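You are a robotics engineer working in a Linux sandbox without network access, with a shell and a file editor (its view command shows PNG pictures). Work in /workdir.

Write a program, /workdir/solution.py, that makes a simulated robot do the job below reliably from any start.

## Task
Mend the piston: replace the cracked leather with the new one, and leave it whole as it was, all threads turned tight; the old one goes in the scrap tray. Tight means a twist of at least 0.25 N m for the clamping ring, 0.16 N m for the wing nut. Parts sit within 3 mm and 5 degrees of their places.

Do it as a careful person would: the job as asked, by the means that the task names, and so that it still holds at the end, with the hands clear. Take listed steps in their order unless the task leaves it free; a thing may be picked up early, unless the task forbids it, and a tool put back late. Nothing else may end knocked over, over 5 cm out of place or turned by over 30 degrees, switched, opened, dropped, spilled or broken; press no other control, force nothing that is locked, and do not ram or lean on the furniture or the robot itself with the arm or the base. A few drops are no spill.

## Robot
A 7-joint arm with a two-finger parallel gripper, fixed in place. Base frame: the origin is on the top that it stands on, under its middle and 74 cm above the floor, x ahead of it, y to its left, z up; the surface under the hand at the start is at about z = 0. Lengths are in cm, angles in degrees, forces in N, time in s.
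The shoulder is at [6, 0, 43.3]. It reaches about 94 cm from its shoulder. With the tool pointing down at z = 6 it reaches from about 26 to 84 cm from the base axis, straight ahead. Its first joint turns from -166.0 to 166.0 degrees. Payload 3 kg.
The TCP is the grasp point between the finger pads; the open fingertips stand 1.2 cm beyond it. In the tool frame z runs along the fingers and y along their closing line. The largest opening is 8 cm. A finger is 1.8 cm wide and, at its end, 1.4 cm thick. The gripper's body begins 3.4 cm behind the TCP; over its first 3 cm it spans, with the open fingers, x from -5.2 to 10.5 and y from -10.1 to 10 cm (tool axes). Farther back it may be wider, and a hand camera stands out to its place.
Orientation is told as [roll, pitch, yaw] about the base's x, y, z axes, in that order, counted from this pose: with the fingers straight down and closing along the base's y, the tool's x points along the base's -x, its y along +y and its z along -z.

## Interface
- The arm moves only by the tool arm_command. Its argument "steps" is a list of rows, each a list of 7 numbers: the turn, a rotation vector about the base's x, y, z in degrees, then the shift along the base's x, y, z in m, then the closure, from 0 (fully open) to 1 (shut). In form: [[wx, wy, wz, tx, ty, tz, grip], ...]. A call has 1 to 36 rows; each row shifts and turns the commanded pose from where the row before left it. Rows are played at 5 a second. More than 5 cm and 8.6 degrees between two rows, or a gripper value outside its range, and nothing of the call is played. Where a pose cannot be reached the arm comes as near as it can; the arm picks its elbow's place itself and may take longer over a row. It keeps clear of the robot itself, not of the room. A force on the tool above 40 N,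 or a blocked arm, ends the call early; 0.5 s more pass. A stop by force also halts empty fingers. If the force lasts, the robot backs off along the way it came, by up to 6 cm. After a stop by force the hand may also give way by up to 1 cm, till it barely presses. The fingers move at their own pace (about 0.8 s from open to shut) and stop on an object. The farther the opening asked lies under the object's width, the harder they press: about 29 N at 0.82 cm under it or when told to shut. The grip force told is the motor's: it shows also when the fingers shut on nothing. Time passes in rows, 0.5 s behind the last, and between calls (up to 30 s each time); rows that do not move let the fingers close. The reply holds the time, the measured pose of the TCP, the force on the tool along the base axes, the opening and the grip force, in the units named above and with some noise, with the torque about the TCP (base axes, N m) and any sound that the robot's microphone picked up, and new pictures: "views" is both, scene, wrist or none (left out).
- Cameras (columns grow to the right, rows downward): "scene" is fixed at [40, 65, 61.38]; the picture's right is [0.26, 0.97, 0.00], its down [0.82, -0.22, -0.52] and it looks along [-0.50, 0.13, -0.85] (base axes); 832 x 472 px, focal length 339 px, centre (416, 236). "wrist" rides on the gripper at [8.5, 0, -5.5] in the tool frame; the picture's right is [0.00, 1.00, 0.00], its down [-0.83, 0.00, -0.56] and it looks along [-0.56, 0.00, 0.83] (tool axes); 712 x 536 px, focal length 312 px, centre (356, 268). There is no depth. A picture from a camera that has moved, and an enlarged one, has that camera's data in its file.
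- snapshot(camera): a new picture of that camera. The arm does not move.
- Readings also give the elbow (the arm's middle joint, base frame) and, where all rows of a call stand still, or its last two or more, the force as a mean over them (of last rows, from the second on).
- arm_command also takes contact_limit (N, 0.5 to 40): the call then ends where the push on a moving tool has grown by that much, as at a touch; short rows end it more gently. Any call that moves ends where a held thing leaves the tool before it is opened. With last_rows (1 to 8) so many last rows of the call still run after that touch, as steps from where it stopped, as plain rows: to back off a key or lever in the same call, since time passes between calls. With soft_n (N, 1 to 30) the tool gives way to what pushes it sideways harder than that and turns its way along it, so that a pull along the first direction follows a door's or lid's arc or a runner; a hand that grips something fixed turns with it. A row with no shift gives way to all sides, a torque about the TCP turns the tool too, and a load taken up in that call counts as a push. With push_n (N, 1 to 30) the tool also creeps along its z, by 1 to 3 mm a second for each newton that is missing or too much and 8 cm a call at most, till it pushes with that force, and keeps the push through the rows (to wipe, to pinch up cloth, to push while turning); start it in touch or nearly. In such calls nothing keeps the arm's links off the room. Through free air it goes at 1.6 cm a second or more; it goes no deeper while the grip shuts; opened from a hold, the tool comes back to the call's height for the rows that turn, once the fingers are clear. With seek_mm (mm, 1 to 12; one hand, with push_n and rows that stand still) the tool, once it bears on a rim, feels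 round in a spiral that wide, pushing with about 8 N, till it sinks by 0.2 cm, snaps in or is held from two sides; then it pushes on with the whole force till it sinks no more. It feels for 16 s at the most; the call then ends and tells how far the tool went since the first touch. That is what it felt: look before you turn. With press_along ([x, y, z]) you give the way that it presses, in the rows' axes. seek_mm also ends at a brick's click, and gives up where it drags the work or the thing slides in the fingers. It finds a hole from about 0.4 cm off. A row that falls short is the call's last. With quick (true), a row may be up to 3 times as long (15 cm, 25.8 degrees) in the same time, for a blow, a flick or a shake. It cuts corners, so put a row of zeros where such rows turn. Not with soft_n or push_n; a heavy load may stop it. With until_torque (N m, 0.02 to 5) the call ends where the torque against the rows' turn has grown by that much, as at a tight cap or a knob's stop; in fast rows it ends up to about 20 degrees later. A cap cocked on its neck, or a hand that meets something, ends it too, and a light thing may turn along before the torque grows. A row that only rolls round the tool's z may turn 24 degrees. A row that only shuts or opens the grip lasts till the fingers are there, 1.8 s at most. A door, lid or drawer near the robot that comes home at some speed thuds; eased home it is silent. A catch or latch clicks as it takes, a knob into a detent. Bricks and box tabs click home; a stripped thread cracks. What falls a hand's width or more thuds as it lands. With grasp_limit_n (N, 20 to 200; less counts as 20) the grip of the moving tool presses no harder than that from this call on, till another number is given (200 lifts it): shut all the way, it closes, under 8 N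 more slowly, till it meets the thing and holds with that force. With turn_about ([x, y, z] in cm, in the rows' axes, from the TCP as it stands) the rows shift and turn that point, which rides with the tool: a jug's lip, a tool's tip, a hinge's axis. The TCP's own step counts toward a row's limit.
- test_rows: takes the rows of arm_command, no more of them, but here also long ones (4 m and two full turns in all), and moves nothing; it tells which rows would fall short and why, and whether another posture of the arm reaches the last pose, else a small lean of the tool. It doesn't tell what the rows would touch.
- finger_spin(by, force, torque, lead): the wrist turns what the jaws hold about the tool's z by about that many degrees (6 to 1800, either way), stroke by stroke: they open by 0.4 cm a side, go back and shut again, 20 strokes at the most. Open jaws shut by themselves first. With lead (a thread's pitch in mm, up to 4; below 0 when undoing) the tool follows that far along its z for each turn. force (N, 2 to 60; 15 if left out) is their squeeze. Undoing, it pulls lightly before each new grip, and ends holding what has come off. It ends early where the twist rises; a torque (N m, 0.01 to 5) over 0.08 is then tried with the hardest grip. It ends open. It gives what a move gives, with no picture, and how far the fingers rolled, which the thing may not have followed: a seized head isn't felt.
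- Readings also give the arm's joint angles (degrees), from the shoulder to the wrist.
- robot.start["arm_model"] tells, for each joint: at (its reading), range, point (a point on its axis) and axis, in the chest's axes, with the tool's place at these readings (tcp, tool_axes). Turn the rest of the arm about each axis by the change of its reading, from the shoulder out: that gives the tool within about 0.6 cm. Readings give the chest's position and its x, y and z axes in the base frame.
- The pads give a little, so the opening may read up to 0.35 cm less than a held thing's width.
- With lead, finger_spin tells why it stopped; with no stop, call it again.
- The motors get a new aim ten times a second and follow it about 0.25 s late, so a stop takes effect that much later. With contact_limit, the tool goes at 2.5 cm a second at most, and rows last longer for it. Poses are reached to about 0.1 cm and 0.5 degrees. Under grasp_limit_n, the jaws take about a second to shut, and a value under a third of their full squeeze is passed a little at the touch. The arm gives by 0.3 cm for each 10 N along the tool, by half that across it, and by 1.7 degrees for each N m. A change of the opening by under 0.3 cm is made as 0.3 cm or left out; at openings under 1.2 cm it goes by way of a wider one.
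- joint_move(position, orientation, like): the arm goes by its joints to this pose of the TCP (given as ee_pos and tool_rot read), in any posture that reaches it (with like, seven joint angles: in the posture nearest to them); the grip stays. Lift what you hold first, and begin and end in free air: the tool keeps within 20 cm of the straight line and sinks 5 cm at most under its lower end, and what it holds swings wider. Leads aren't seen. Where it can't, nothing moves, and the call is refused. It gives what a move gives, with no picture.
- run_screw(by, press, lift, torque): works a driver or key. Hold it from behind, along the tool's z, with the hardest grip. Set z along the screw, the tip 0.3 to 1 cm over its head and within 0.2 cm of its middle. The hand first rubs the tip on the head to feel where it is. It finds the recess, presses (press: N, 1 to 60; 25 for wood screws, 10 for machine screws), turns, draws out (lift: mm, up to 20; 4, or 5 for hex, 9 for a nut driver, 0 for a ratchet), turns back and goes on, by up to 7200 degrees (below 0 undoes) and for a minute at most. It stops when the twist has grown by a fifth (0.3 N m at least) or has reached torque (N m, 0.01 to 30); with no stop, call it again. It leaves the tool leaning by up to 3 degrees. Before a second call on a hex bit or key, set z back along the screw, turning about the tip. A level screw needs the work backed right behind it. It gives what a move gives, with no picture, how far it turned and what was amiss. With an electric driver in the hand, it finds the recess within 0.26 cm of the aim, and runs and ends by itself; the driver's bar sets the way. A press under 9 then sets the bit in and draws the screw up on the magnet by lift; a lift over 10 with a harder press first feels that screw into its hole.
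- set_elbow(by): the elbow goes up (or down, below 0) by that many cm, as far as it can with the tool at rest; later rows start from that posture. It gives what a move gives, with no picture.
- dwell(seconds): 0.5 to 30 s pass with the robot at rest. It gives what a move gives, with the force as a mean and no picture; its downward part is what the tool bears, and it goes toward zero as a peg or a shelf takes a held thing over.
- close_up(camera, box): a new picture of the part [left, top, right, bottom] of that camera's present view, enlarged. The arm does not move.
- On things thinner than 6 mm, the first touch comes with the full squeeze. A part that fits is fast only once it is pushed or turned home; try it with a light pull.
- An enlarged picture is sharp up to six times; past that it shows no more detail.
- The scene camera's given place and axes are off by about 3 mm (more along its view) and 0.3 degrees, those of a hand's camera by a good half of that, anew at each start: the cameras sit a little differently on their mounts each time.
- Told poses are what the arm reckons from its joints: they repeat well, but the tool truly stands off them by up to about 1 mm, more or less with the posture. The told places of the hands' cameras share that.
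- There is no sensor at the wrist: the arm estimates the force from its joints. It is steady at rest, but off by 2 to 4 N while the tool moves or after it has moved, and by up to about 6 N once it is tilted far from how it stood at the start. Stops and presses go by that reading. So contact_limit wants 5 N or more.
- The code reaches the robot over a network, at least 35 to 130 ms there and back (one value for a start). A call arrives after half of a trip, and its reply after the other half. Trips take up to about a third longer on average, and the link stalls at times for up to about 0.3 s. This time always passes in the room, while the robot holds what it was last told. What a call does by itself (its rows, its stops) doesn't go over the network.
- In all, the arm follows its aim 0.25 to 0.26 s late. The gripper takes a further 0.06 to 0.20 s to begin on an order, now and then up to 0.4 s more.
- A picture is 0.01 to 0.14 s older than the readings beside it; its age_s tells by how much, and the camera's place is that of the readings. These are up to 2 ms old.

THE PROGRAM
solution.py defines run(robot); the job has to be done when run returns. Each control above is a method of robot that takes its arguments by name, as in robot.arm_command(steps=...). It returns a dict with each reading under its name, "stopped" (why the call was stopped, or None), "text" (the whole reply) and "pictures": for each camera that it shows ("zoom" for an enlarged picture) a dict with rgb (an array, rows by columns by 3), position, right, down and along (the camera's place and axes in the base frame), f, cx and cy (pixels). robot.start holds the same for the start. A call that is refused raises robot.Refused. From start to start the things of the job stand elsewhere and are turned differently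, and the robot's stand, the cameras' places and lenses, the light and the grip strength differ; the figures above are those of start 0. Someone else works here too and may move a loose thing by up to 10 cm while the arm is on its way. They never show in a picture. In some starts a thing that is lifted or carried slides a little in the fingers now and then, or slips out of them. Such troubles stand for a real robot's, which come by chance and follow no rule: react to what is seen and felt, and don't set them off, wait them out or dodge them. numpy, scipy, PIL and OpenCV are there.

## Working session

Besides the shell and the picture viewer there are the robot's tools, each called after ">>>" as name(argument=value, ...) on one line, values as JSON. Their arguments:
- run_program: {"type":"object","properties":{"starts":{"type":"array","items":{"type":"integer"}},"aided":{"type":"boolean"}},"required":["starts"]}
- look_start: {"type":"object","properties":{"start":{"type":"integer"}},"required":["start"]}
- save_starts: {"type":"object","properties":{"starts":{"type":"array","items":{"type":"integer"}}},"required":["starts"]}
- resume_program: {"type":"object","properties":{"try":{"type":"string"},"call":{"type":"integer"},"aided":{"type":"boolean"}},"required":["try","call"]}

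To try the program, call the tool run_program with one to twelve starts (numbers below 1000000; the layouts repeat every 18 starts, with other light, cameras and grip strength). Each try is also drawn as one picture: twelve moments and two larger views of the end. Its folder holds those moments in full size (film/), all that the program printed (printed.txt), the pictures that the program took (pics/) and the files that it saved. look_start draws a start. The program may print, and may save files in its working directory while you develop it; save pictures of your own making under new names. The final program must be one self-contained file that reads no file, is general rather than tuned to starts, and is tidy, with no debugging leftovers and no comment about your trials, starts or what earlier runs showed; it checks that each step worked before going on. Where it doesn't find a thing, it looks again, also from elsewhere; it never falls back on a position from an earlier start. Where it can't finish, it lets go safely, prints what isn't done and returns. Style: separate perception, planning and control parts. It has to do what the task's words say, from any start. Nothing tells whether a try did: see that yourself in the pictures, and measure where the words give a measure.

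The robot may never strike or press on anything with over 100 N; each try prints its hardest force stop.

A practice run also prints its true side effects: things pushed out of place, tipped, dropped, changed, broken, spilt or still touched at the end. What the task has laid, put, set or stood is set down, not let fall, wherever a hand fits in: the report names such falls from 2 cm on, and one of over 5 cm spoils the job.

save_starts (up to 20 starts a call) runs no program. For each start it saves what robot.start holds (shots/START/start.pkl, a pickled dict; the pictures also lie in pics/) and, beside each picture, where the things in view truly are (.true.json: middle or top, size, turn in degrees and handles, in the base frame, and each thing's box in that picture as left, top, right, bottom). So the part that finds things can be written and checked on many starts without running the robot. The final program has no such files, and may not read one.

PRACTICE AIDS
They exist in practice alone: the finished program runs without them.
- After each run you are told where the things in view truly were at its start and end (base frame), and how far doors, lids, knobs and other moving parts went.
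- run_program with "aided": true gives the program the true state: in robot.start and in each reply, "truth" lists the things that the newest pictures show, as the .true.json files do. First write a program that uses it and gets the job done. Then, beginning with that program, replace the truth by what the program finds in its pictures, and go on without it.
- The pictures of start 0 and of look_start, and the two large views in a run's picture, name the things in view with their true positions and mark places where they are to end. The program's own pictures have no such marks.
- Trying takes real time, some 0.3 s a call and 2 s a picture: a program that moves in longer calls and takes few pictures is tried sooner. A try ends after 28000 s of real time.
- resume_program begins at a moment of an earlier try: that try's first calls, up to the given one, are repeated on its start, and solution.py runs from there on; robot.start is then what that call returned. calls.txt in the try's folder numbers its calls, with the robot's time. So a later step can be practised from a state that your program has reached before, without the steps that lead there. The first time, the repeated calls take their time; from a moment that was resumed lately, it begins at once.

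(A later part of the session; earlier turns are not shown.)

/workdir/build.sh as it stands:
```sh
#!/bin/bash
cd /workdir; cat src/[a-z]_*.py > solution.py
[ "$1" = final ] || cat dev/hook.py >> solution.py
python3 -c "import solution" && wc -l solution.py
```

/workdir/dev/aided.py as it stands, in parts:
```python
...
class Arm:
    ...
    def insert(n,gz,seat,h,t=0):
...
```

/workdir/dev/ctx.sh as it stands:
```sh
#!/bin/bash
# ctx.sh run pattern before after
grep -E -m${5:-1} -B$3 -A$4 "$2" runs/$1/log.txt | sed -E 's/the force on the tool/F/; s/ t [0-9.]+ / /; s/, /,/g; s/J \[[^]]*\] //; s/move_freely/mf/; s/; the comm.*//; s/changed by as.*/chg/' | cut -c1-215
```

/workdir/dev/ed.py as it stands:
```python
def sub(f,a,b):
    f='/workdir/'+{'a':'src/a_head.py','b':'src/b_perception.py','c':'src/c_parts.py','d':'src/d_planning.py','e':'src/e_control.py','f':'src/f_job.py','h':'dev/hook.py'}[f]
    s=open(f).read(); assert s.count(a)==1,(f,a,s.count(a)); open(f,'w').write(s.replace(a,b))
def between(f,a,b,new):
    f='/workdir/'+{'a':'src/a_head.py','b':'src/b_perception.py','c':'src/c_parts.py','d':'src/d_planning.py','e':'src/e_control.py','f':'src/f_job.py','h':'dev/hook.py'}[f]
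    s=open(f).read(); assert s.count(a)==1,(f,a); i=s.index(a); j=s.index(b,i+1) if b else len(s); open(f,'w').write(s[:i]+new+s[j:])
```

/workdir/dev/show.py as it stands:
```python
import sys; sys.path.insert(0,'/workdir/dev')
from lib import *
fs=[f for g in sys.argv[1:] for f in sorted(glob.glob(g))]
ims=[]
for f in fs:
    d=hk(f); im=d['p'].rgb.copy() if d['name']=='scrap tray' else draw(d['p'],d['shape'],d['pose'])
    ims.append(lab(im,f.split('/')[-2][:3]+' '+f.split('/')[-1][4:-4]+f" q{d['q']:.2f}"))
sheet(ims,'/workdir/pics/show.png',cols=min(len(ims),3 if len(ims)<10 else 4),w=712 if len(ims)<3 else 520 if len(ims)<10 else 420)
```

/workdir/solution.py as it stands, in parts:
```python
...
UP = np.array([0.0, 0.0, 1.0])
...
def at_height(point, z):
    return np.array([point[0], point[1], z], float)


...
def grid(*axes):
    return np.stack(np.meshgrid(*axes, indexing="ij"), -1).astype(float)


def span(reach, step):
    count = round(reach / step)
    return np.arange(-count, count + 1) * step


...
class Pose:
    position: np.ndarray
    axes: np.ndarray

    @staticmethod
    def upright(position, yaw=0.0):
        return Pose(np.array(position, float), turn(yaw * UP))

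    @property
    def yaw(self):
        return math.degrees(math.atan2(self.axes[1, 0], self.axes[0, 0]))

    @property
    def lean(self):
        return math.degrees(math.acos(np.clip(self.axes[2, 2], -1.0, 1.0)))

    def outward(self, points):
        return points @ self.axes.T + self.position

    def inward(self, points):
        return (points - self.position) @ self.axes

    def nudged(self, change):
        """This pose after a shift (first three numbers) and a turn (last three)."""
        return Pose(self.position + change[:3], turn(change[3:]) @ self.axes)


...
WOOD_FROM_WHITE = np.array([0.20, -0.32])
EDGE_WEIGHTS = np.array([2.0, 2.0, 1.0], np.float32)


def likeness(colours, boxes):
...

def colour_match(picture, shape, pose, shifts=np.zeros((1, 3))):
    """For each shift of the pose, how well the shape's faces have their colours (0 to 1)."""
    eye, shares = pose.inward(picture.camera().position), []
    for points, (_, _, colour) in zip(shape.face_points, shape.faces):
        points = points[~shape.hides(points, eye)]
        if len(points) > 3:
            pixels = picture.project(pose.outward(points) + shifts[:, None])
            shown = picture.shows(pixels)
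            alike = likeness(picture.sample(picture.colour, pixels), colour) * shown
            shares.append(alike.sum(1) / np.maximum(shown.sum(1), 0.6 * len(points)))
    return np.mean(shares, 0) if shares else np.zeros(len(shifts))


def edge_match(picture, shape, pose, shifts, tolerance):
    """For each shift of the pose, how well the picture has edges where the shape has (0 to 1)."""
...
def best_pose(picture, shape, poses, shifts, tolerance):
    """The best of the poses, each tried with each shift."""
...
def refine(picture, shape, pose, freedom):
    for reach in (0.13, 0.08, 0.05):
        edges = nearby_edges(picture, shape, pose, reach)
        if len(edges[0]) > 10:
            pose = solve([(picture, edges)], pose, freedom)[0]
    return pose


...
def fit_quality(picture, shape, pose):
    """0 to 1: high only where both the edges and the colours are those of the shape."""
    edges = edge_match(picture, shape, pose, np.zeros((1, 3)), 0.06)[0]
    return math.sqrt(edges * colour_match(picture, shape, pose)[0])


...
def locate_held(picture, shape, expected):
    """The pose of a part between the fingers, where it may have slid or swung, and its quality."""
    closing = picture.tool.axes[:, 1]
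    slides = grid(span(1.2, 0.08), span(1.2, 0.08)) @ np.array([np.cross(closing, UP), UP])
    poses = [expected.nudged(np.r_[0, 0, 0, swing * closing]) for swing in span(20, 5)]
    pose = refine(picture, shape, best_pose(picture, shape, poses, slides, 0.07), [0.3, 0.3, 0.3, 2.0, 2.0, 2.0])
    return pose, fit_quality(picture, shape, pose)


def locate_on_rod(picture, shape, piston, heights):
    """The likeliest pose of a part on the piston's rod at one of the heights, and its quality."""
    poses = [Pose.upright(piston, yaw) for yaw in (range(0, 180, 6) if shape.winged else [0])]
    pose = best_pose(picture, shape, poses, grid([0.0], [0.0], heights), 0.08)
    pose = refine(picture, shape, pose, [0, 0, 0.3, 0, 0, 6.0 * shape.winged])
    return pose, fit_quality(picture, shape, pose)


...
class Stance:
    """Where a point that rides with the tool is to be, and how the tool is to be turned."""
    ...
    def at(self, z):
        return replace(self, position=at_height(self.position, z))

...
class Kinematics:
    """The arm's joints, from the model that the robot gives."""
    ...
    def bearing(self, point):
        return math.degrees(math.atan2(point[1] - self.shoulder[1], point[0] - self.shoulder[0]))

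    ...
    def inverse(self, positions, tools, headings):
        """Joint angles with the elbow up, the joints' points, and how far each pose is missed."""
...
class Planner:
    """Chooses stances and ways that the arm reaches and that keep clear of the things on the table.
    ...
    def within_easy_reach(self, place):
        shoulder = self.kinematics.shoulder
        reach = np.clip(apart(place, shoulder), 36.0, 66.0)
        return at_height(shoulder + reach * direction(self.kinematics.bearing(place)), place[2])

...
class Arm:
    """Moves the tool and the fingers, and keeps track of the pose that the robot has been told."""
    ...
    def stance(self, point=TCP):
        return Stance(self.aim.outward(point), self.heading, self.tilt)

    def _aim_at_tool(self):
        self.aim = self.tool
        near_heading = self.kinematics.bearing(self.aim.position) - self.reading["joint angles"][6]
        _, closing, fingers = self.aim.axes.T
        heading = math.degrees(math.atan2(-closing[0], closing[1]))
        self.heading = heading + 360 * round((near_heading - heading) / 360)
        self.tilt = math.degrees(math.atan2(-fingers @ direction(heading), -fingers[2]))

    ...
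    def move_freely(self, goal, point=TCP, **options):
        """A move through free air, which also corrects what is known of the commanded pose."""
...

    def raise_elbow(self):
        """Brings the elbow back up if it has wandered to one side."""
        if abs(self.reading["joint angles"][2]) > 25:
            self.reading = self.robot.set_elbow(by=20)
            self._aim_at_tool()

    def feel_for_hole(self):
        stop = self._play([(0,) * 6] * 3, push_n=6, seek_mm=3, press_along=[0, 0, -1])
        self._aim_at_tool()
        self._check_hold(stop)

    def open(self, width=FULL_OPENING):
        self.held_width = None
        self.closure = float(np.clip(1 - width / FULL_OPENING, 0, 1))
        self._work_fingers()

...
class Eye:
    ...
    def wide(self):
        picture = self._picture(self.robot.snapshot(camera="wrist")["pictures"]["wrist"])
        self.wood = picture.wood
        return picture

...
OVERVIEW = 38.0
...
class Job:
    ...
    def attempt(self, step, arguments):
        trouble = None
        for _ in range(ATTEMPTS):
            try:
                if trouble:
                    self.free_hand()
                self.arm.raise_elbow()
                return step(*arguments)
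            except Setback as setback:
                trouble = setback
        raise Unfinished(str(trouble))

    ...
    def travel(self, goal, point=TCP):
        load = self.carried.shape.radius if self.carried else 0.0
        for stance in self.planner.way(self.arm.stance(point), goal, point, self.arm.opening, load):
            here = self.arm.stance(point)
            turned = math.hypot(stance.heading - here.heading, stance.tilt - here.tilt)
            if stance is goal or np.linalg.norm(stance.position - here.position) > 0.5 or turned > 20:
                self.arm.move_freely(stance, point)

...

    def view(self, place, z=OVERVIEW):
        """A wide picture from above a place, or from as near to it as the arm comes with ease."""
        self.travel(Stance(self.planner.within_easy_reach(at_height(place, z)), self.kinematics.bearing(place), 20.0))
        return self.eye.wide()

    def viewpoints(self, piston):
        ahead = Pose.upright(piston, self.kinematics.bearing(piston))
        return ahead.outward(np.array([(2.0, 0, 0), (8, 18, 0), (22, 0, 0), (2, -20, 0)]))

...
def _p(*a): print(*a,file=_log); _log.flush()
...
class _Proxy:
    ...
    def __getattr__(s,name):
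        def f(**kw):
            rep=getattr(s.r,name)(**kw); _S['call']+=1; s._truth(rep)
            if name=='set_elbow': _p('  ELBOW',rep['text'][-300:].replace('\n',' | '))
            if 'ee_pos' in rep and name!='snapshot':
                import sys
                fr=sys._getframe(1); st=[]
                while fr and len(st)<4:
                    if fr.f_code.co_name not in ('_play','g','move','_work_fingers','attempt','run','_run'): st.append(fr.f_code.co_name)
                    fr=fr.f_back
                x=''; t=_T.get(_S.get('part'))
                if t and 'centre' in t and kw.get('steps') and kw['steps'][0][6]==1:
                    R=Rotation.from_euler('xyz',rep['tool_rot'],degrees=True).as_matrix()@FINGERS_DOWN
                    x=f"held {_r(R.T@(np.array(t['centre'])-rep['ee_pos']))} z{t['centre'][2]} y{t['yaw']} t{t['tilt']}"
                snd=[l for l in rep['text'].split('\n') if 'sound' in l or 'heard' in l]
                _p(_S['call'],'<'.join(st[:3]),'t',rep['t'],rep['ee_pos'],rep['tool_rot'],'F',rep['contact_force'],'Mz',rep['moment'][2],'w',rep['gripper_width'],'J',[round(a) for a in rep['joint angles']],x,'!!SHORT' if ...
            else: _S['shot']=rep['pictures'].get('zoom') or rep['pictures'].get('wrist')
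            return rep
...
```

```bash
cd /workdir; python3 - <<'EOF'
import sys; sys.path.insert(0,'dev')
from ed import *
between('c',"    closing = picture.tool.axes[:, 1]\n","def locate_on_rod",'''    closing, found = picture.tool.axes[:, 1], []
    for slide, swing in ((0.3, 5), (1.2, 20)):
        slides = grid(span(slide, 0.08), span(slide, 0.08)) @ np.array([np.cross(closing, UP), UP])
        poses = [expected.nudged(np.r_[0, 0, 0, angle * closing]) for angle in span(swing, 5)]
        found.append(refine(picture, shape, best_pose(picture, shape, poses, slides, 0.07), [0.3] * 3 + [2.0] * 3))
    pose = max(found, key=lambda pose: edge_match(picture, shape, pose, NO_SHIFT, 0.025)[0])
    return pose, fit_quality(picture, shape, pose)


''')
sub('c',"np.zeros((1, 3)), 0.06)","NO_SHIFT, 0.06)")
sub('b',"shifts=np.zeros((1, 3))","shifts=NO_SHIFT")
sub('b',"EDGE_WEIGHTS = np.array([2.0, 2.0, 1.0], np.float32)\n","EDGE_WEIGHTS = np.array([2.0, 2.0, 1.0], np.float32)\nNO_SHIFT = np.zeros((1, 3))\n")
between('e',"    def raise_elbow(self):","    def feel_for_hole",'''    @property
    def wound_up(self):
        """Whether the elbow has wandered far round from its usual place."""
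        return abs(self.reading["joint angles"][2]) > 70

    def unwind(self):
        tool = self.tool
        usual = self.kinematics.inverse(tool.position[None], tool.axes[None], [self.heading])[0][0]
        self.reading = self.robot.joint_move(position=self.reading["ee_pos"], orientation=self.reading["tool_rot"],
                                             like=usual.tolist())
        self._aim_at_tool()

''')
sub('f','''                self.arm.raise_elbow()
''','''                if self.arm.wound_up:
                    self.travel(self.view_stance(self.arm.tool.position))
                    self.arm.unwind()
''')
between('f',"    def view(self, place","    def viewpoints",'''    def view_stance(self, place, z=OVERVIEW):
        """The stance above a place, or as near to it as the arm comes with ease."""
        return Stance(self.planner.within_easy_reach(at_height(place, z)), self.kinematics.bearing(place), 20.0)

    def view(self, place, z=OVERVIEW):
        self.travel(self.view_stance(place, z))
        return self.eye.wide()

''')
sub('h',"if name=='set_elbow'","if name=='joint_move'")
EOF
./build.sh; cat >> solution.py <<'EOF'

def run(robot):
    robot=_Proxy(robot)
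    k=Kinematics(robot.start); arm=Arm(robot,k); pl=Planner(k)
    _p(robot.start['joint angles'],arm.heading)
    arm.open()
    arm.move_freely(arm.stance().at(38.0))
    p=arm.tool.position
    arm.move_freely(Stance(pl.within_easy_reach(p),k.bearing(p),20.0))
    arm.unwind()
    _p(arm.heading,arm.tilt)
    arm.move_freely(arm.stance().at(30.0))
EOF
```

```text
1470 solution.py
```

>>> resume_program(try="026_start24", call=514)

```text
start 24: the program ran to its end; ended at 982 s after 5 calls; force stops 0; side effects: none; picture: runs/027_start24/film.png
truly, at the start (base frame, cm): new leather middle [57.4, 8.9, 0.9], turned 98.0 degrees; valve rubber middle [37.0, 23.0, 9.4], turned 0.0 degrees; valve weight middle [37.0, 23.0, 10.4], turned 0.0 degrees; clamping ring middle [37.0, 23.0, 7.8], turned 0.0 degrees; wing nut middle [37.0, 23.0, 13.0], turned 0.0 degrees; cracked leather middle [37.0, 23.0, 6.9], turned 0.0 degrees; pist scrap top [60.8, 24.2, 0.4], turned -33.0 degrees; scrap tray middle [60.8, 24.2, 1.3], turned -33.0 degrees
truly, at the end (base frame, cm): new leather middle [37.1, 23.0, 6.9], turned -170.0 degrees; valve rubber middle [36.9, 23.0, 9.4], turned 0.0 degrees; valve weight middle [37.1, 23.0, 10.4], turned 0.0 degrees; clamping ring middle [37.0, 23.0, 7.8], turned 71.0 degrees; wing nut middle [49.0, 35.0, 1.2], turned 180.0 degrees; cracked leather middle [60.9, 24.5, 1.3], turned -3.0 degrees; pist scrap top [60.8, 24.2, 0.4], turned -33.0 degrees; scrap tray middle [60.8, 24.2, 1.3], turned -33.0 degrees; pump barrel middle [67.0, 56.0, 11.0], turned 0.0 degrees
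```

```bash
cd /workdir; cut -c1-420 runs/027_start24/log.txt; ./build.sh; ls runs/027_start24/film | head -20
```

```text
[-116.6, -46.4, 160.0, 117.7, 40.1, 22.5, 11.6] -0.1
1 open<<module><_run_code t 970.8 [48.95, 35.03, 5.78] [0.1, -0.1, -0.1] F [-0.1, 0.6, 0.3] Mz -0.09 w 7.99 J [-117, -46, 160, 118, 40, 22, 11]   
2 move_freely<<module><_run_code t 973.9 [48.97, 35.02, 38.0] [0.1, -0.1, -0.1] F [0.2, 0.1, -0.7] Mz -0.12 w 7.99 J [-79, -9, 116, 121, 10, 55, 32]   
3 move_freely<<module><_run_code t 975.9 [49.01, 34.99, 38.0] [-0.1, 20.4, 39.5] F [-1.1, 0.1, 0.3] Mz -0.1 w 7.99 J [-95, -24, 128, 102, 16, 84, -13]   
  ELBOW -0.2, 20.5, 39.5] | contact_force: [0.4, 0.7, 1.8] | moment: [-0.12, 0.02, -0.07] | gripper_width: 7.99 | grasp_force: 0.0 | joint angles: [37.4, 16.3, 2.1, 102.0, -0.8, 82.2, 0.2] | elbow: [19.09, 10.42, 71.3] | chest position: [-0.01, -0.01, 43.31] | chest axes: [[1.0, 0.0, 0.0], [0.0, 1.0, 0.0], [0.0, 0.0, 1.0]]
4 unwind<<module><_run_code t 980.5 [49.02, 35.06, 37.94] [-0.2, 20.5, 39.5] F [0.4, 0.7, 1.8] Mz -0.07 w 7.99 J [37, 16, 2, 102, -1, 82, 0]   
39.570041725841065 20.50021496573711
5 move_freely<<module><_run_code t 981.9 [49.01, 34.95, 29.97] [0.3, 20.6, 39.7] F [-0.5, 0.2, 0.3] Mz 0.02 w 7.99 J [37, 21, 2, 107, -1, 72, 0]   
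1470 solution.py
00_0s.png
01_36s.png
02_72s.png
03_108s.png
04_153s.png
05_221s.png
06_345s.png
07_475s.png
08_624s.png
09_732s.png
10_858s.png
11_982s.png
```

View /workdir/runs/027_start24/film.png

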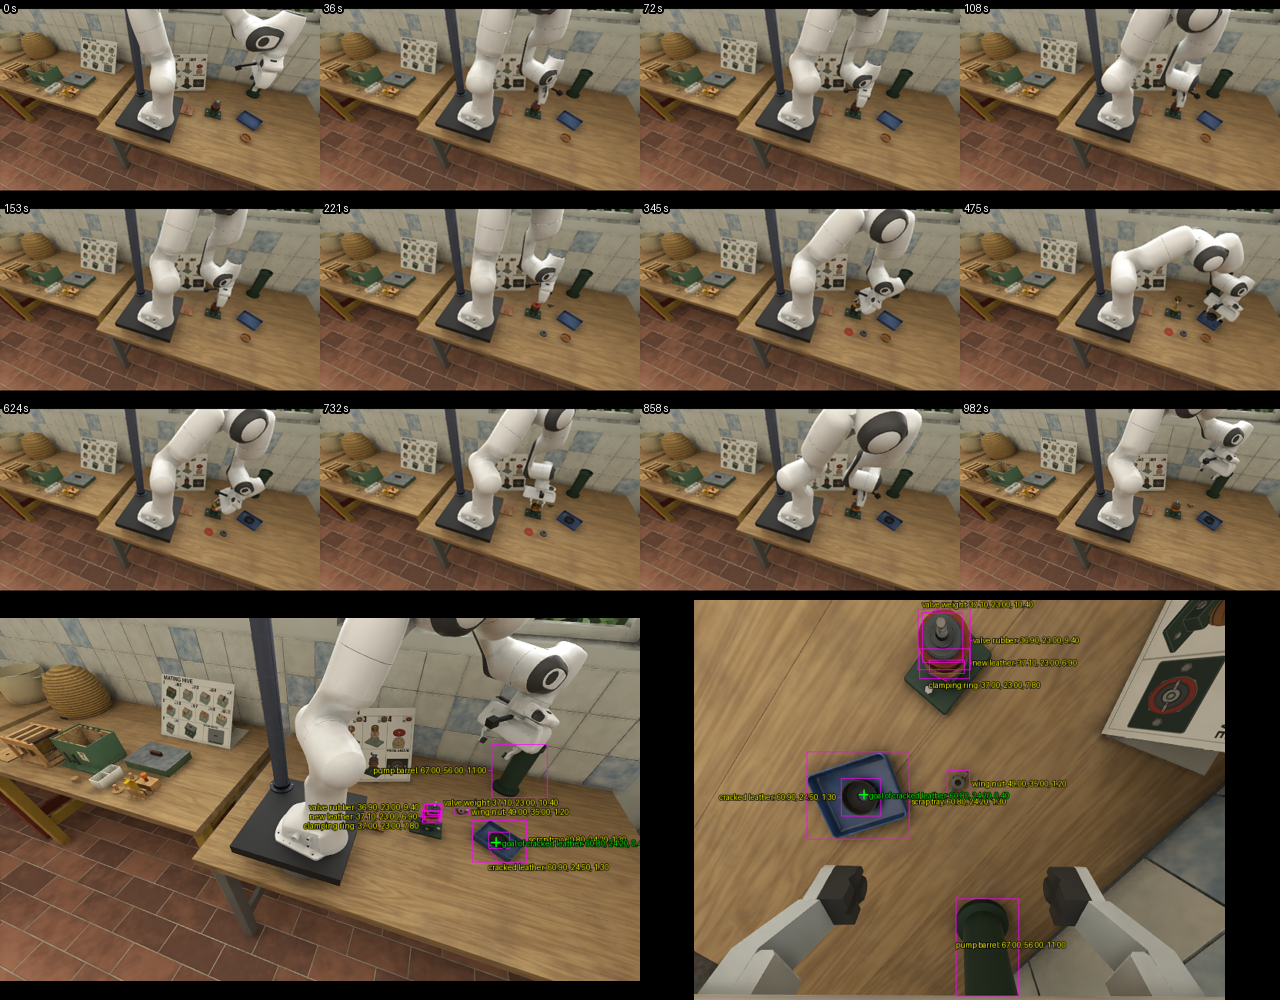

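```bash
cd /workdir; python3 - <<'EOF'
import sys; sys.path.insert(0,'dev')
from ed import *
sub('f','''                if self.arm.wound_up:
                    self.travel(self.view_stance(self.arm.tool.position))
''','''                if self.piston and self.arm.wound_up:
                    self.travel(self.view_stance(self.piston.position))
''')
EOF
./build.sh
```

```text
1470 solution.py
```

>>> run_program(starts=[40,41,42,43,44,45,46,47,48,49,50,51], aided=true)

```text
start 40: the program ran to its end; ended at 947 s after 535 calls; force stops 0; side effects: none; picture: runs/028_start40/film.png
truly, at the start (base frame, cm): new leather middle [60.6, 22.4, 0.9], turned 67.0 degrees; valve rubber middle [52.0, 8.0, 9.4], turned 0.0 degrees; valve weight middle [52.0, 8.0, 10.4], turned 0.0 degrees; clamping ring middle [52.0, 8.0, 7.8], turned 0.0 degrees; wing nut middle [52.0, 8.0, 13.0], turned 0.0 degrees; cracked leather middle [52.0, 8.0, 6.9], turned 0.0 degrees; pist scrap top [78.5, 9.1, 0.4], turned 95.0 degrees; parts rest middle [25.0, 5.0, 1.1], turned 0.0 degrees
truly, at the end (base frame, cm): new leather middle [52.0, 8.0, 6.9], turned 80.0 degrees; valve rubber middle [52.0, 8.0, 9.4], turned -1.0 degrees; valve weight middle [52.0, 8.0, 10.4], turned 0.0 degrees; clamping ring middle [52.0, 8.0, 7.8], turned 84.0 degrees; wing nut middle [52.0, 8.0, 13.0], turned 0.0 degrees; cracked leather middle [78.5, 9.1, 1.3], turned 112.0 degrees; pist scrap top [78.6, 9.1, 0.4], turned 95.0 degrees; scrap tray middle [78.6, 9.1, 1.3], turned 95.0 degrees; parts rest middle [25.0, 5.0, 1.1], turned 0.0 degrees
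The piston has its new leather, and the cracked one is in the scrap tray.

start 41: the program ran to its end; ended at 975 s after 530 calls; force stops 0; side effects: none; picture: runs/028_start41/film.png
truly, at the start (base frame, cm): new leather middle [66.3, 19.7, 0.9], turned -71.0 degrees; valve rubber middle [52.0, 23.0, 9.4], turned 0.0 degrees; valve weight middle [52.0, 23.0, 10.4], turned 0.0 degrees; clamping ring middle [52.0, 23.0, 7.8], turned 0.0 degrees; wing nut middle [52.0, 23.0, 13.0], turned 0.0 degrees; cracked leather middle [52.0, 23.0, 6.9], turned 0.0 degrees; pist scrap top [86.0, 20.5, 0.4], turned 1.0 degrees
truly, at the end (base frame, cm): new leather middle [52.0, 23.0, 6.9], turned -127.0 degrees; valve rubber middle [52.0, 23.0, 9.4], turned 0.0 degrees; valve weight middle [52.1, 23.0, 10.4], turned 0.0 degrees; clamping ring middle [52.0, 23.0, 7.8], turned 82.0 degrees; wing nut middle [52.0, 23.0, 13.0], turned 0.0 degrees; cracked leather middle [85.2, 20.2, 1.3], turned 143.0 degrees; pist scrap top [86.1, 20.6, 0.4], turned 1.0 degrees; leaflet middle [37.6, 45.7, 13.3], turned -8.0 degrees; parts rest middle [25.0, 20.0, 1.1], turned 0.0 degrees
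The piston has its new leather, and the cracked one is in the scrap tray.

start 42: the program ran to its end; ended at 952 s after 523 calls; force stops 0; side effects: none; picture: runs/028_start42/film.png
truly, at the start (base frame, cm): new leather middle [57.4, 8.9, 0.9], turned 98.0 degrees; valve rubber middle [37.0, 23.0, 9.4], turned 0.0 degrees; valve weight middle [37.0, 23.0, 10.4], turned 0.0 degrees; clamping ring middle [37.0, 23.0, 7.8], turned 0.0 degrees; wing nut middle [37.0, 23.0, 13.0], turned 0.0 degrees; cracked leather middle [37.0, 23.0, 6.9], turned 0.0 degrees; pist scrap top [60.8, 24.2, 0.4], turned -33.0 degrees; scrap tray middle [60.8, 24.2, 1.3], turned -33.0 degrees
truly, at the end (base frame, cm): new leather middle [37.0, 23.0, 6.9], turned -162.0 degrees; valve rubber middle [37.0, 22.9, 9.4], turned 0.0 degrees; valve weight middle [37.0, 22.9, 10.4], turned 0.0 degrees; clamping ring middle [37.0, 23.0, 7.8], turned 145.0 degrees; wing nut middle [37.0, 23.0, 13.0], turned 0.0 degrees; cracked leather middle [60.7, 24.2, 1.3], turned -6.0 degrees; pist scrap top [60.8, 24.2, 0.4], turned -33.0 degrees; scrap tray middle [60.8, 24.2, 1.3], turned -33.0 degrees; parts rest middle [10.0, 20.0, 1.1], turned 0.0 degrees
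The piston has its new leather, and the cracked one is in the scrap tray.

start 43: the program ran to its end; ended at 965 s after 531 calls; force stops 0; side effects: none; picture: runs/028_start43/film.png
truly, at the start (base frame, cm): new leather middle [61.9, 1.2, 0.9], turned -107.0 degrees; valve rubber middle [52.0, 13.0, 9.4], turned 0.0 degrees; valve weight middle [52.0, 13.0, 10.4], turned 0.0 degrees; clamping ring middle [52.0, 13.0, 7.8], turned 0.0 degrees; wing nut middle [52.0, 13.0, 13.0], turned 0.0 degrees; cracked leather middle [52.0, 13.0, 6.9], turned 0.0 degrees; pist scrap top [81.5, 22.2, 0.4], turned -18.0 degrees; leaflet middle [32.9, 34.0, 13.3], turned -5.0 degrees; parts rest middle [25.0, 10.0, 1.1], turned 0.0 degrees
truly, at the end (base frame, cm): new leather middle [52.1, 12.9, 6.9], turned -90.0 degrees; valve rubber middle [52.0, 12.9, 9.4], turned 0.0 degrees; valve weight middle [52.0, 12.9, 10.4], turned 0.0 degrees; clamping ring middle [52.0, 13.0, 7.8], turned 70.0 degrees; wing nut middle [52.0, 13.0, 13.0], turned 0.0 degrees; cracked leather middle [81.2, 22.1, 1.3], turned -85.0 degrees; pist scrap top [81.5, 22.2, 0.4], turned -18.0 degrees; leaflet middle [32.9, 34.0, 13.3], turned -5.0 degrees; parts rest middle [25.0, 10.0, 1.1], turned 0.0 degrees; scrap tray middle [81.5, 22.2, 1.3], turned -18.0 degrees
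The piston has its new leather, and the cracked one is in the scrap tray.

start 44: the program ran to its end; ended at 819 s after 470 calls; force stops 2, the hardest at 40 N; side effects: none; picture: runs/028_start44/film.png
truly, at the start (base frame, cm): new leather middle [62.9, 10.3, 0.9], turned 63.0 degrees; valve rubber middle [52.0, 8.0, 9.4], turned 0.0 degrees; valve weight middle [52.0, 8.0, 10.4], turned 0.0 degrees; clamping ring middle [52.0, 8.0, 7.8], turned 0.0 degrees; wing nut middle [52.0, 8.0, 13.0], turned 0.0 degrees; cracked leather middle [52.0, 8.0, 6.9], turned 0.0 degrees; pist scrap top [84.8, 13.7, 0.4], turned -48.0 degrees
truly, at the end (base frame, cm): new leather middle [52.1, 8.0, 6.9], turned 80.0 degrees; valve rubber middle [52.0, 7.9, 9.4], turned 0.0 degrees; valve weight middle [39.5, -2.2, 0.8], turned 14.0 degrees; clamping ring middle [52.0, 8.0, 7.8], turned 87.0 degrees; wing nut middle [56.5, -8.5, 1.2], turned -179.0 degrees; cracked leather middle [84.7, 13.8, 1.3], turned 161.0 degrees; pist scrap top [84.8, 13.7, 0.4], turned -48.0 degrees; parts rest middle [24.9, 5.1, 1.1], turned 0.0 degrees; leaflet middle [19.0, 28.7, 13.3], turned -6.0 degrees
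setback 420 the fingers did not get hold of the valve weight
setback 436 the hand met something on its way to the valve weight
setback 444 the hand met something on its way to the valve weight
setback 452 the hand met something on its way to the valve weight
setback 460 the hand met something on its way to the valve weight
setback 468 the hand met something on its way to the valve weight
Stopped because the hand met something on its way to the valve weight. Not done: fit the valve weight; fit the wing nut; clear the hand.

start 45: the program ran to its end; ended at 988 s after 559 calls; force stops 0; side effects: none; picture: runs/028_start45/film.png
truly, at the start (base frame, cm): new leather middle [44.7, 41.0, 0.9], turned -83.0 degrees; valve rubber middle [37.0, 23.0, 9.4], turned 0.0 degrees; valve weight middle [37.0, 23.0, 10.4], turned 0.0 degrees; clamping ring middle [37.0, 23.0, 7.8], turned 0.0 degrees; wing nut middle [37.0, 23.0, 13.0], turned 0.0 degrees; cracked leather middle [37.0, 23.0, 6.9], turned 0.0 degrees; pist scrap top [53.7, 22.0, 0.4], turned -156.0 degrees
truly, at the end (base frame, cm): new leather middle [37.1, 23.0, 6.9], turned -53.0 degrees; valve rubber middle [37.0, 23.1, 9.4], turned 0.0 degrees; valve weight middle [37.1, 23.0, 10.4], turned 0.0 degrees; clamping ring middle [37.0, 23.0, 7.8], turned 172.0 degrees; wing nut middle [37.0, 23.0, 13.0], turned 0.0 degrees; cracked leather middle [53.7, 22.0, 1.3], turned 29.0 degrees; pist scrap top [53.7, 22.0, 0.4], turned -156.0 degrees; scrap tray middle [53.7, 22.0, 1.3], turned -156.0 degrees; parts rest middle [10.0, 20.0, 1.1], turned 0.0 degrees; leaflet middle [4.0, 42.0, 13.3], turned 10.0 degrees
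setback 232 the part slipped from the fingers
The piston has its new leather, and the cracked one is in the scrap tray.

start 46: the program ran to its end; ended at 995 s after 550 calls; force stops 0; side effects: none; picture: runs/028_start46/film.png
truly, at the start (base frame, cm): new leather middle [53.4, 29.1, 0.9], turned -144.0 degrees; valve rubber middle [42.0, 23.0, 9.4], turned 0.0 degrees; valve weight middle [42.0, 23.0, 10.4], turned 0.0 degrees; clamping ring middle [42.0, 23.0, 7.8], turned 0.0 degrees; wing nut middle [42.0, 23.0, 13.0], turned 0.0 degrees; cracked leather middle [42.0, 23.0, 6.9], turned 0.0 degrees; pist scrap top [69.4, 26.8, 0.4], turned 126.0 degrees; leaflet middle [23.1, 48.4, 13.3], turned 10.0 degrees; parts rest middle [15.0, 20.0, 1.1], turned 0.0 degrees
truly, at the end (base frame, cm): new leather middle [42.0, 23.1, 6.9], turned 142.0 degrees; valve rubber middle [42.0, 23.0, 9.4], turned -14.0 degrees; valve weight middle [42.0, 23.0, 10.4], turned 0.0 degrees; clamping ring middle [42.0, 23.0, 7.8], turned 87.0 degrees; wing nut middle [42.0, 23.0, 13.0], turned 179.0 degrees; cracked leather middle [69.2, 26.9, 1.3], turned 69.0 degrees; pist scrap top [69.4, 26.8, 0.4], turned 126.0 degrees; leaflet middle [23.1, 48.4, 13.3], turned 10.0 degrees; parts rest middle [15.0, 20.0, 1.1], turned 0.0 degrees; scrap tray middle [69.4, 26.8, 1.3], turned 126.0 degrees
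setback 92 the part slipped from the fingers
The piston has its new leather, and the cracked one is in the scrap tray.

start 47: the program ran to its end; ended at 940 s after 534 calls; force stops 0; side effects: none; picture: runs/028_start47/film.png
truly, at the start (base frame, cm): new leather middle [69.0, 15.1, 0.9], turned -44.0 degrees; valve rubber middle [47.0, 18.0, 9.4], turned 0.0 degrees; valve weight middle [47.0, 18.0, 10.4], turned 0.0 degrees; clamping ring middle [47.0, 18.0, 7.8], turned 0.0 degrees; wing nut middle [47.0, 18.0, 13.0], turned 0.0 degrees; cracked leather middle [47.0, 18.0, 6.9], turned 0.0 degrees; pist scrap top [75.0, 29.9, 0.4], turned 36.0 degrees
truly, at the end (base frame, cm): new leather middle [47.0, 18.0, 6.9], turned 51.0 degrees; valve rubber middle [47.0, 18.0, 9.4], turned 1.0 degrees; valve weight middle [47.0, 18.1, 10.4], turned 0.0 degrees; clamping ring middle [47.0, 18.0, 7.8], turned 83.0 degrees; wing nut middle [47.0, 18.0, 13.0], turned -1.0 degrees; cracked leather middle [75.3, 30.1, 1.3], turned 97.0 degrees; pist scrap top [75.1, 29.9, 0.4], turned 36.0 degrees; parts rest middle [20.0, 15.0, 1.1], turned 0.0 degrees; scrap tray middle [75.1, 29.9, 1.3], turned 36.0 degrees
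The piston has its new leather, and the cracked one is in the scrap tray.

start 48: the program ran to its end; ended at 975 s after 536 calls; force stops 0; side effects: none; picture: runs/028_start48/film.png
truly, at the start (base frame, cm): new leather middle [68.4, 8.8, 0.9], turned -3.0 degrees; valve rubber middle [57.0, 13.0, 9.4], turned 0.0 degrees; valve weight middle [57.0, 13.0, 10.4], turned 0.0 degrees; clamping ring middle [57.0, 13.0, 7.8], turned 0.0 degrees; wing nut middle [57.0, 13.0, 13.0], turned 0.0 degrees; cracked leather middle [57.0, 13.0, 6.9], turned 0.0 degrees; pist scrap top [89.9, 12.9, 0.4], turned 16.0 degrees; parts rest middle [30.0, 10.0, 1.1], turned 0.0 degrees
truly, at the end (base frame, cm): new leather middle [57.0, 13.0, 6.9], turned 61.0 degrees; valve rubber middle [57.1, 13.0, 9.4], turned 0.0 degrees; valve weight middle [57.0, 13.0, 10.4], turned 0.0 degrees; clamping ring middle [57.0, 13.0, 7.8], turned 84.0 degrees; wing nut middle [57.0, 13.0, 13.0], turned 0.0 degrees; cracked leather middle [87.6, 12.5, 1.3], turned 129.0 degrees; pist scrap top [89.9, 12.9, 0.4], turned 16.0 degrees; parts rest middle [30.0, 10.0, 1.1], turned 0.0 degrees; leaflet middle [27.5, 37.7, 13.3], turned 17.0 degrees; scrap tray middle [89.9, 12.9, 1.3], turned 16.0 degrees
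The piston has its new leather, and the cracked one is in the scrap tray.

start 49: the program ran to its end; ended at 930 s after 519 calls; force stops 0; side effects: none; picture: runs/028_start49/film.png
truly, at the start (base frame, cm): new leather middle [63.1, 26.7, 0.9], turned -83.0 degrees; valve rubber middle [47.0, 18.0, 9.4], turned 0.0 degrees; valve weight middle [47.0, 18.0, 10.4], turned 0.0 degrees; clamping ring middle [47.0, 18.0, 7.8], turned 0.0 degrees; wing nut middle [47.0, 18.0, 13.0], turned 0.0 degrees; cracked leather middle [47.0, 18.0, 6.9], turned 0.0 degrees; pist scrap top [82.2, 26.1, 0.4], turned -34.0 degrees; parts rest middle [20.0, 15.0, 1.1], turned 0.0 degrees; leaflet middle [20.2, 38.4, 13.3], turned 12.0 degrees
truly, at the end (base frame, cm): new leather middle [47.0, 18.0, 6.9], turned 155.0 degrees; valve rubber middle [47.0, 17.9, 9.4], turned -117.0 degrees; valve weight middle [47.1, 18.0, 10.4], turned 1.0 degrees; clamping ring middle [47.0, 18.0, 7.8], turned 85.0 degrees; wing nut middle [47.0, 18.0, 13.0], turned 5.0 degrees; cracked leather middle [82.4, 26.1, 1.3], turned -175.0 degrees; pist scrap top [82.2, 26.1, 0.4], turned -34.0 degrees; leaflet middle [20.2, 38.4, 13.3], turned 12.0 degrees; parts rest middle [20.0, 15.0, 1.1], turned 0.0 degrees
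setback 130 the part slipped from the fingers
The piston has its new leather, and the cracked one is in the scrap tray.

start 50: the program ran to its end; ended at 976 s after 538 calls; force stops 0; side effects: none; picture: runs/028_start50/film.png
truly, at the start (base frame, cm): new leather middle [75.6, 7.3, 0.9], turned -167.0 degrees; valve rubber middle [57.0, 13.0, 9.4], turned 0.0 degrees; valve weight middle [57.0, 13.0, 10.4], turned 0.0 degrees; clamping ring middle [57.0, 13.0, 7.8], turned 0.0 degrees; wing nut middle [57.0, 13.0, 13.0], turned 0.0 degrees; cracked leather middle [57.0, 13.0, 6.9], turned 0.0 degrees; pist scrap top [89.7, 11.8, 0.4], turned -176.0 degrees; parts rest middle [30.0, 10.0, 1.1], turned 0.0 degrees
truly, at the end (base frame, cm): new leather middle [57.1, 13.0, 6.9], turned -54.0 degrees; valve rubber middle [57.0, 13.0, 9.4], turned 0.0 degrees; valve weight middle [57.0, 13.0, 10.4], turned 0.0 degrees; clamping ring middle [57.0, 13.0, 7.8], turned 173.0 degrees; wing nut middle [57.0, 13.0, 13.0], turned 0.0 degrees; cracked leather middle [87.6, 11.6, 1.3], turned 154.0 degrees; pist scrap top [89.9, 11.8, 0.4], turned -176.0 degrees; parts rest middle [30.0, 10.0, 1.1], turned 0.0 degrees; leaflet middle [35.1, 41.5, 13.3], turned 1.0 degrees; scrap tray middle [89.9, 11.8, 1.3], turned -176.0 degrees
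The piston has its new leather, and the cracked one is in the scrap tray.

start 51: the program ran to its end; ended at 943 s after 527 calls; force stops 0; side effects: none; picture: runs/028_start51/film.png
truly, at the start (base frame, cm): new leather middle [75.0, 23.6, 0.9], turned 84.0 degrees; valve rubber middle [57.0, 28.0, 9.4], turned 0.0 degrees; valve weight middle [57.0, 28.0, 10.4], turned 0.0 degrees; clamping ring middle [57.0, 28.0, 7.8], turned 0.0 degrees; wing nut middle [57.0, 28.0, 13.0], turned 0.0 degrees; cracked leather middle [57.0, 28.0, 6.9], turned 0.0 degrees; pist scrap top [89.7, 16.9, 0.4], turned -5.0 degrees
truly, at the end (base frame, cm): new leather middle [57.0, 28.0, 6.9], turned -15.0 degrees; valve rubber middle [57.0, 28.0, 9.4], turned -1.0 degrees; valve weight middle [57.0, 28.0, 10.4], turned 0.0 degrees; clamping ring middle [57.0, 28.0, 7.8], turned 86.0 degrees; wing nut middle [57.0, 28.0, 13.0], turned -1.0 degrees; cracked leather middle [87.4, 17.2, 1.3], turned -174.0 degrees; pist scrap top [89.8, 17.0, 0.4], turned -5.0 degrees; leaflet middle [39.3, 52.5, 13.3], turned 16.0 degrees; parts rest middle [30.0, 25.0, 1.1], turned 0.0 degrees
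The piston has its new leather, and the cracked one is in the scrap tray.
```

```bash
cd /workdir; dev/ctx.sh 028_start44 "did not get hold" 12 32; echo; tail -32 runs/028_start49/log.txt | sed -E 's/ t [0-9.]+ / /; s/, /,/g; s/J \[[^]]*\] //; s/<screw_down//' | cut -c1-170
```

```text
412 open<pick_up<fit [51.9,7.94,17.44] [0.0,0.1,0.0] F [-0.9,0.5,-0.9] Mz -0.04 w 5.93   
413 mf<travel<pick_up [51.97,7.96,19.45] [0.0,0.0,0.0] F [-3.3,-0.4,-0.3] Mz 0.05 w 5.93   
414 mf<travel<pick_up [45.91,-8.55,19.42] [-0.3,-0.3,13.9] F [0.4,1.8,-0.9] Mz 0.1 w 5.93   
  !!MOVED valve weight [46.1 -8.5  0.8] -> [42.5 -5.1  0.8] tilt 0
415 mf<travel<pick_up [45.87,-8.52,5.35] [0.1,0.1,13.8] F [-1.6,3.1,1.8] Mz 0.08 w 5.93   
  !!MOVED valve weight [42.5 -5.1  0.8] -> [42.  -4.6  0.8] tilt 0
  SEE locate valve weight q 0.74 at [43.38,-6.06,0.0] yaw 0 lean 0.0 err [1.38,-1.46,-0.05] true tilt 0 yaw 14.0 pic 416 0.0s
  !!MOVED valve weight [42.  -4.6  0.8] -> [39.5 -2.2  0.8] tilt 0
417 mf<pick_up<fit [43.33,-6.09,4.43] [0.1,-0.1,13.8] F [-0.4,1.5,-0.2] Mz 0.14 w 5.93   
418 lower<pick_up<fit [43.42,-6.07,1.92] [0.1,0.0,13.8] F [-1.3,1.5,0.5] Mz 0.19 w 5.93   
419 lower<pick_up<fit [43.42,-6.06,1.37] [0.1,0.0,13.8] F [-0.8,1.2,0.9] Mz 0.05 w 5.93   
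420 grip<close_on<pick_up [43.42,-6.06,1.37] [0.1,0.0,13.8] F [-0.8,1.3,0.8] Mz 0.07 w 0.0 held [2.89,4.68,0.58] z0.8 y14.0 t0  
  !!SETBACK the fingers did not get hold of the valve weight [39.5,-2.2,0.8] yaw 14.0 tilt 0
421 open<free_hand<_attempt [43.42,-6.06,1.37] [0.1,0.0,13.8] F [-0.9,1.4,0.9] Mz 0.07 w 1.0   
422 rise<rise_clear<free_hand [43.41,-6.08,7.04] [0.1,0.0,13.8] F [-0.7,1.8,-0.1] Mz -0.13 w 1.0   
STEP fit valve weight
423 open<pick_up<fit [43.41,-6.08,7.04] [0.1,0.0,13.8] F [-0.8,2.0,-0.1] Mz -0.14 w 5.97   
424 mf<travel<pick_up [43.44,-6.08,5.42] [0.1,0.0,16.6] F [-1.3,1.4,1.0] Mz 0.16 w 5.97   
  SEE locate valve weight q 0.22 at [40.95,-3.84,0.0] yaw 0 lean 0.0 err [1.45,-1.64,-0.05] true tilt 0 yaw 14.0 pic 425 0.1s
426 mf<travel<view [43.35,-6.06,26.04] [0.1,-0.1,16.6] F [-0.1,0.6,-0.9] Mz -0.02 w 5.97   
427 mf<travel<view [43.43,-5.99,26.04] [-0.1,20.3,-9.1] F [-1.4,-0.1,0.7] Mz -0.12 w 5.97   
428 mf<travel<view [43.44,-6.09,26.04] [-0.1,20.1,-9.1] F [-1.4,-0.4,0.5] Mz -0.12 w 5.97   
  SEE locate valve weight q 0.71 at [39.3,-2.11,0.0] yaw 0 lean 0.0 err [-0.2,0.09,-0.05] true tilt 0 yaw 14.0 pic 429 0.6s
430 open<pick_up<fit [43.44,-6.08,26.04] [-0.1,20.1,-9.1] F [-1.4,-0.4,0.6] Mz -0.12 w 5.97   
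431 mf<travel<pick_up [39.25,-2.14,26.12] [0.1,-0.2,14.9] F [-1.3,0.8,-0.4] Mz 0.09 w 5.97   
432 mf<travel<pick_up [39.27,-2.16,5.35] [0.1,0.0,14.8] F [-1.1,-0.4,-0.2] Mz 0.01 w 5.97   
  SEE locate valve weight q 0.75 at [39.37,-2.22,0.0] yaw 0 lean 0.0 err [-0.13,-0.02,-0.05] true tilt 0 yaw 14.0 pic 433 0.0s
434 mf<pick_up<fit [39.35,-2.17,4.34] [0.1,-0.1,14.9] F [-1.0,0.9,0.7] Mz 0.21 w 5.97   
435 lower<pick_up<fit [39.41,-2.18,2.43] [0.2,-0.1,14.9] F [-1.1,1.3,2.2] Mz 0.02 w 5.97   in row 6: F chg
436 lower<pick_up<fit [39.41,-2.19,2.44] [0.2,-0.1,14.9] F [-1.7,1.8,1.0] Mz -0.02 w 5.97   in row 4: F chg
  !!SETBACK the hand met something on its way to the valve weight [39.5,-2.2,0.8] yaw 14.0 tilt 0
437 open<free_hand<_attempt [39.41,-2.2,2.44] [0.1,-0.1,14.9] F [-1.2,1.2,0.6] Mz -0.1 w 6.97   
438 rise<rise_clear<free_hand [39.4,-2.2,7.02] [0.1,-0.1,14.9] F [-1.7,1.0,1.3] Mz 0.05 w 6.97   
STEP fit valve weight
439 open<pick_up<fit [39.4,-2.18,7.01] [-0.2,0.0,14.9] F [-1.4,0.3,1.9] Mz 0.1 w 5.97   
440 mf<travel<pick_up [39.4,-2.18,5.39] [-0.2,0.0,14.9] F [-0.9,0.9,0.5] Mz 0.14 w 5.97   
  SEE locate valve weight q 0.75 at [39.31,-2.23,0.0] yaw 0 lean 0.0 err [-0.19,-0.03,-0.05] true tilt 0 yaw 14.0 pic 441 0.0s
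442 mf<pick_up<fit [39.29,-2.28,4.47] [-0.2,0.0,14.9] F [0.3,0.3,1.3] Mz 0.17 w 5.97   
443 lower<pick_up<fit [39.25,-2.26,2.42] [-0.1,0.0,14.4] F [-2.7,0.5,1.1] Mz 0.15 w 5.98   in row 7: F passed its limit at 40 N (the 
444 lower<pick_up<fit [39.25,-2.25,2.42] [-0.1,0.0,14.4] F [-1.9,0.3,1.2] Mz 0.08 w 5.97   in row 4: F chg
  !!SETBACK the hand met something on its way to the valve weight [39.5,-2.2,0.8] yaw 14.0 tilt 0
445 open<free_hand<_attempt [39.24,-2.25,2.42] [-0.1,0.0,14.4] F [-1.7,0.6,0.6] Mz 0.05 w 6.97   
446 rise<rise_clear<free_hand [39.29,-2.24,7.03] [-0.1,0.0,14.4] F [-1.7,2.1,0.2] Mz 0.01 w 6.97   
STEP fit valve weight
447 open<pick_up<fit [39.29,-2.24,7.02] [-0.1,0.0,14.4] F [-1.7,2.1,0.0] Mz 0.01 w 5.97   

490 grip<close_on<regrip [46.9,17.99,13.41] [-0.1,0.1,-179.8] F [-0.5,1.5,1.0] Mz 0.08 w 1.94 held [0.1,-0.01,0.21] z13.2 y179.0 t0  
491 screw<fit [47.12,17.99,13.33] [0.0,-0.3,-0.2] F [7.6,4.1,2.7] Mz 0.04 w 1.94 held [0.12,0.01,0.13] z13.2 y-1.0 t0  
492 open<regrip [47.11,17.98,13.32] [0.0,-0.3,-0.2] F [1.2,2.4,2.6] Mz 0.03 w 6.67   
493 move_freely<regrip [47.03,17.89,13.25] [0.0,-0.1,-179.5] F [-0.2,1.4,0.3] Mz -0.05 w 6.67   
494 grip<close_on<regrip [47.05,17.95,13.32] [0.0,-0.1,-179.8] F [0.8,4.0,1.0] Mz 0.01 w 1.94 held [-0.05,-0.05,0.12] z13.2 y0.0 t0  
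495 screw<fit [47.02,17.99,13.26] [0.0,-0.2,-0.2] F [0.9,3.4,1.1] Mz 0.02 w 1.94 held [0.02,0.01,0.16] z13.1 y179.0 t0  
496 open<regrip [47.02,17.98,13.25] [0.0,-0.1,-0.4] F [-0.3,-0.2,1.2] Mz 0.0 w 6.69   
497 move_freely<regrip [47.0,17.95,13.31] [0.1,-0.1,-179.5] F [-1.1,-0.1,2.2] Mz 0.01 w 6.69   
498 grip<close_on<regrip [47.01,17.98,13.32] [-0.2,0.0,180.0] F [0.0,2.1,1.2] Mz 0.0 w 1.94 held [-0.01,-0.02,0.22] z13.1 y179.0 t0  
499 screw<fit [47.01,17.99,13.27] [-0.2,-0.2,39.4] F [0.3,3.2,3.0] Mz 0.03 w 1.94 held [0.0,0.02,0.27] z13.0 y39.0 t0  
500 screw<tighten [47.01,17.99,13.26] [-0.2,-0.2,37.1] F [1.1,3.3,2.2] Mz -0.09 w 1.94 held [0.0,0.01,0.26] z13.0 y37.0 t0  
501 open<tighten [47.01,17.98,13.26] [-0.2,-0.1,36.9] F [0.0,-1.0,2.2] Mz -0.01 w 2.93   
502 grip<close_on<tighten [47.01,17.99,13.26] [-0.2,-0.1,36.9] F [0.1,-1.0,2.2] Mz -0.01 w 1.94 held [0.0,0.01,0.26] z13.0 y36.0 t0  
503 screw<tighten [47.0,17.98,13.26] [-0.1,-0.2,32.5] F [1.1,1.6,1.1] Mz 0.03 w 1.94 held [-0.01,0.02,0.26] z13.0 y32.0 t0  
504 screw<tighten [47.01,17.98,13.25] [-0.3,0.0,27.5] F [-0.4,3.6,2.7] Mz 0.03 w 1.94 held [-0.0,0.02,0.25] z13.0 y27.0 t0  
505 screw<tighten [47.0,17.98,13.25] [-0.2,-0.1,22.6] F [0.7,1.9,0.3] Mz 0.25 w 1.94 held [-0.01,0.02,0.25] z13.0 y22.0 t0  
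506 screw<tighten [47.0,17.98,13.25] [-0.1,-0.1,20.2] F [1.1,2.2,-0.7] Mz 0.12 w 1.94 held [-0.01,0.02,0.25] z13.0 y20.0 t0  
507 screw<tighten [47.0,17.98,13.25] [-0.1,-0.1,17.9] F [1.7,2.4,0.4] Mz 0.2 w 1.94 held [-0.01,0.02,0.25] z13.0 y18.0 t0  
508 screw<tighten [46.99,17.97,13.25] [0.0,-0.1,15.0] F [-0.1,4.4,-0.1] Mz 0.11 w 1.94 held [-0.02,0.03,0.25] z13.0 y15.0 t0  
509 screw<tighten [46.99,17.97,13.25] [-0.1,0.0,12.6] F [1.2,3.2,-0.3] Mz 0.24 w 1.94 held [-0.02,0.03,0.25] z13.0 y13.0 t0  
510 screw<tighten [46.98,17.97,13.25] [-0.1,-0.1,10.4] F [1.1,3.7,1.2] Mz 0.2 w 1.94 held [-0.02,0.03,0.25] z13.0 y11.0 t0  
511 screw<tighten [46.98,17.97,13.24] [-0.1,-0.1,7.9] F [0.7,3.5,1.3] Mz 0.29 w 1.94 held [-0.02,0.03,0.24] z13.0 y9.0 t0  
512 screw<tighten [46.97,17.98,13.24] [-0.1,-0.1,5.5] F [1.6,3.8,0.0] Mz 0.26 w 1.94 held [-0.03,0.02,0.24] z13.0 y7.0 t0  
513 screw<tighten [46.97,17.98,13.24] [0.0,-0.1,2.9] F [1.4,3.2,-1.0] Mz 0.36 w 1.94 held [-0.03,0.02,0.24] z13.0 y5.0 t0  
514 open<tighten [47.05,17.84,13.26] [-0.1,-0.1,2.4] F [1.0,0.3,0.5] Mz -0.13 w 2.94   
515 open<fit<_attempt [47.05,17.85,13.25] [-0.1,-0.1,2.4] F [1.0,0.3,0.5] Mz -0.13 w 6.63   
516 rise<rise_clear<fit [46.97,17.88,17.58] [-0.1,-0.1,2.3] F [0.4,0.8,-0.1] Mz 0.05 w 6.63   
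517 move_freely<travel<height_on_rod [46.98,17.89,17.56] [-0.1,-0.1,2.4] F [0.3,0.7,0.2] Mz 0.07 w 6.63   
  SEE locate_on_rod wing nut q 0.78 at [46.98,17.93,11.77] yaw 5 lean 0.0 err [-0.02,-0.07,-0.03] true tilt 0 yaw 5.0 pic 518 0.0s
STEP withdraw None
519 move_freely<withdraw<_attempt [46.96,17.86,30.0] [0.0,-0.1,2.4] F [-0.5,-1.3,0.3] Mz 0.1 w 6.63   
  piston [46.98,17.93,-0.0] 5.3 mount [0.1,0.07,0.03,-0.06,-0.25,-0.26] lean 4.360791398891806
```

```bash
cd /workdir; python3 dev/show.py 'runs/028_start44/cap_42*' 'runs/028_start44/cap_433*' 'runs/028_start44/cap_441*' | tail -1; grep -n "40 N" runs/028_start44/log.txt | cut -c1-100
```

```text
457:443 lower<pick_up<fit t 783.5 [39.25, -2.26, 2.42] [-0.1, 0.0, 14.4] F [-2.7, 0.5, 1.1] Mz 0.15 
487:467 lower<pick_up<fit t 813.7 [39.29, -2.22, 2.44] [0.1, 0.0, 15.0] F [-1.2, 2.8, -0.9] Mz 0.17 
```

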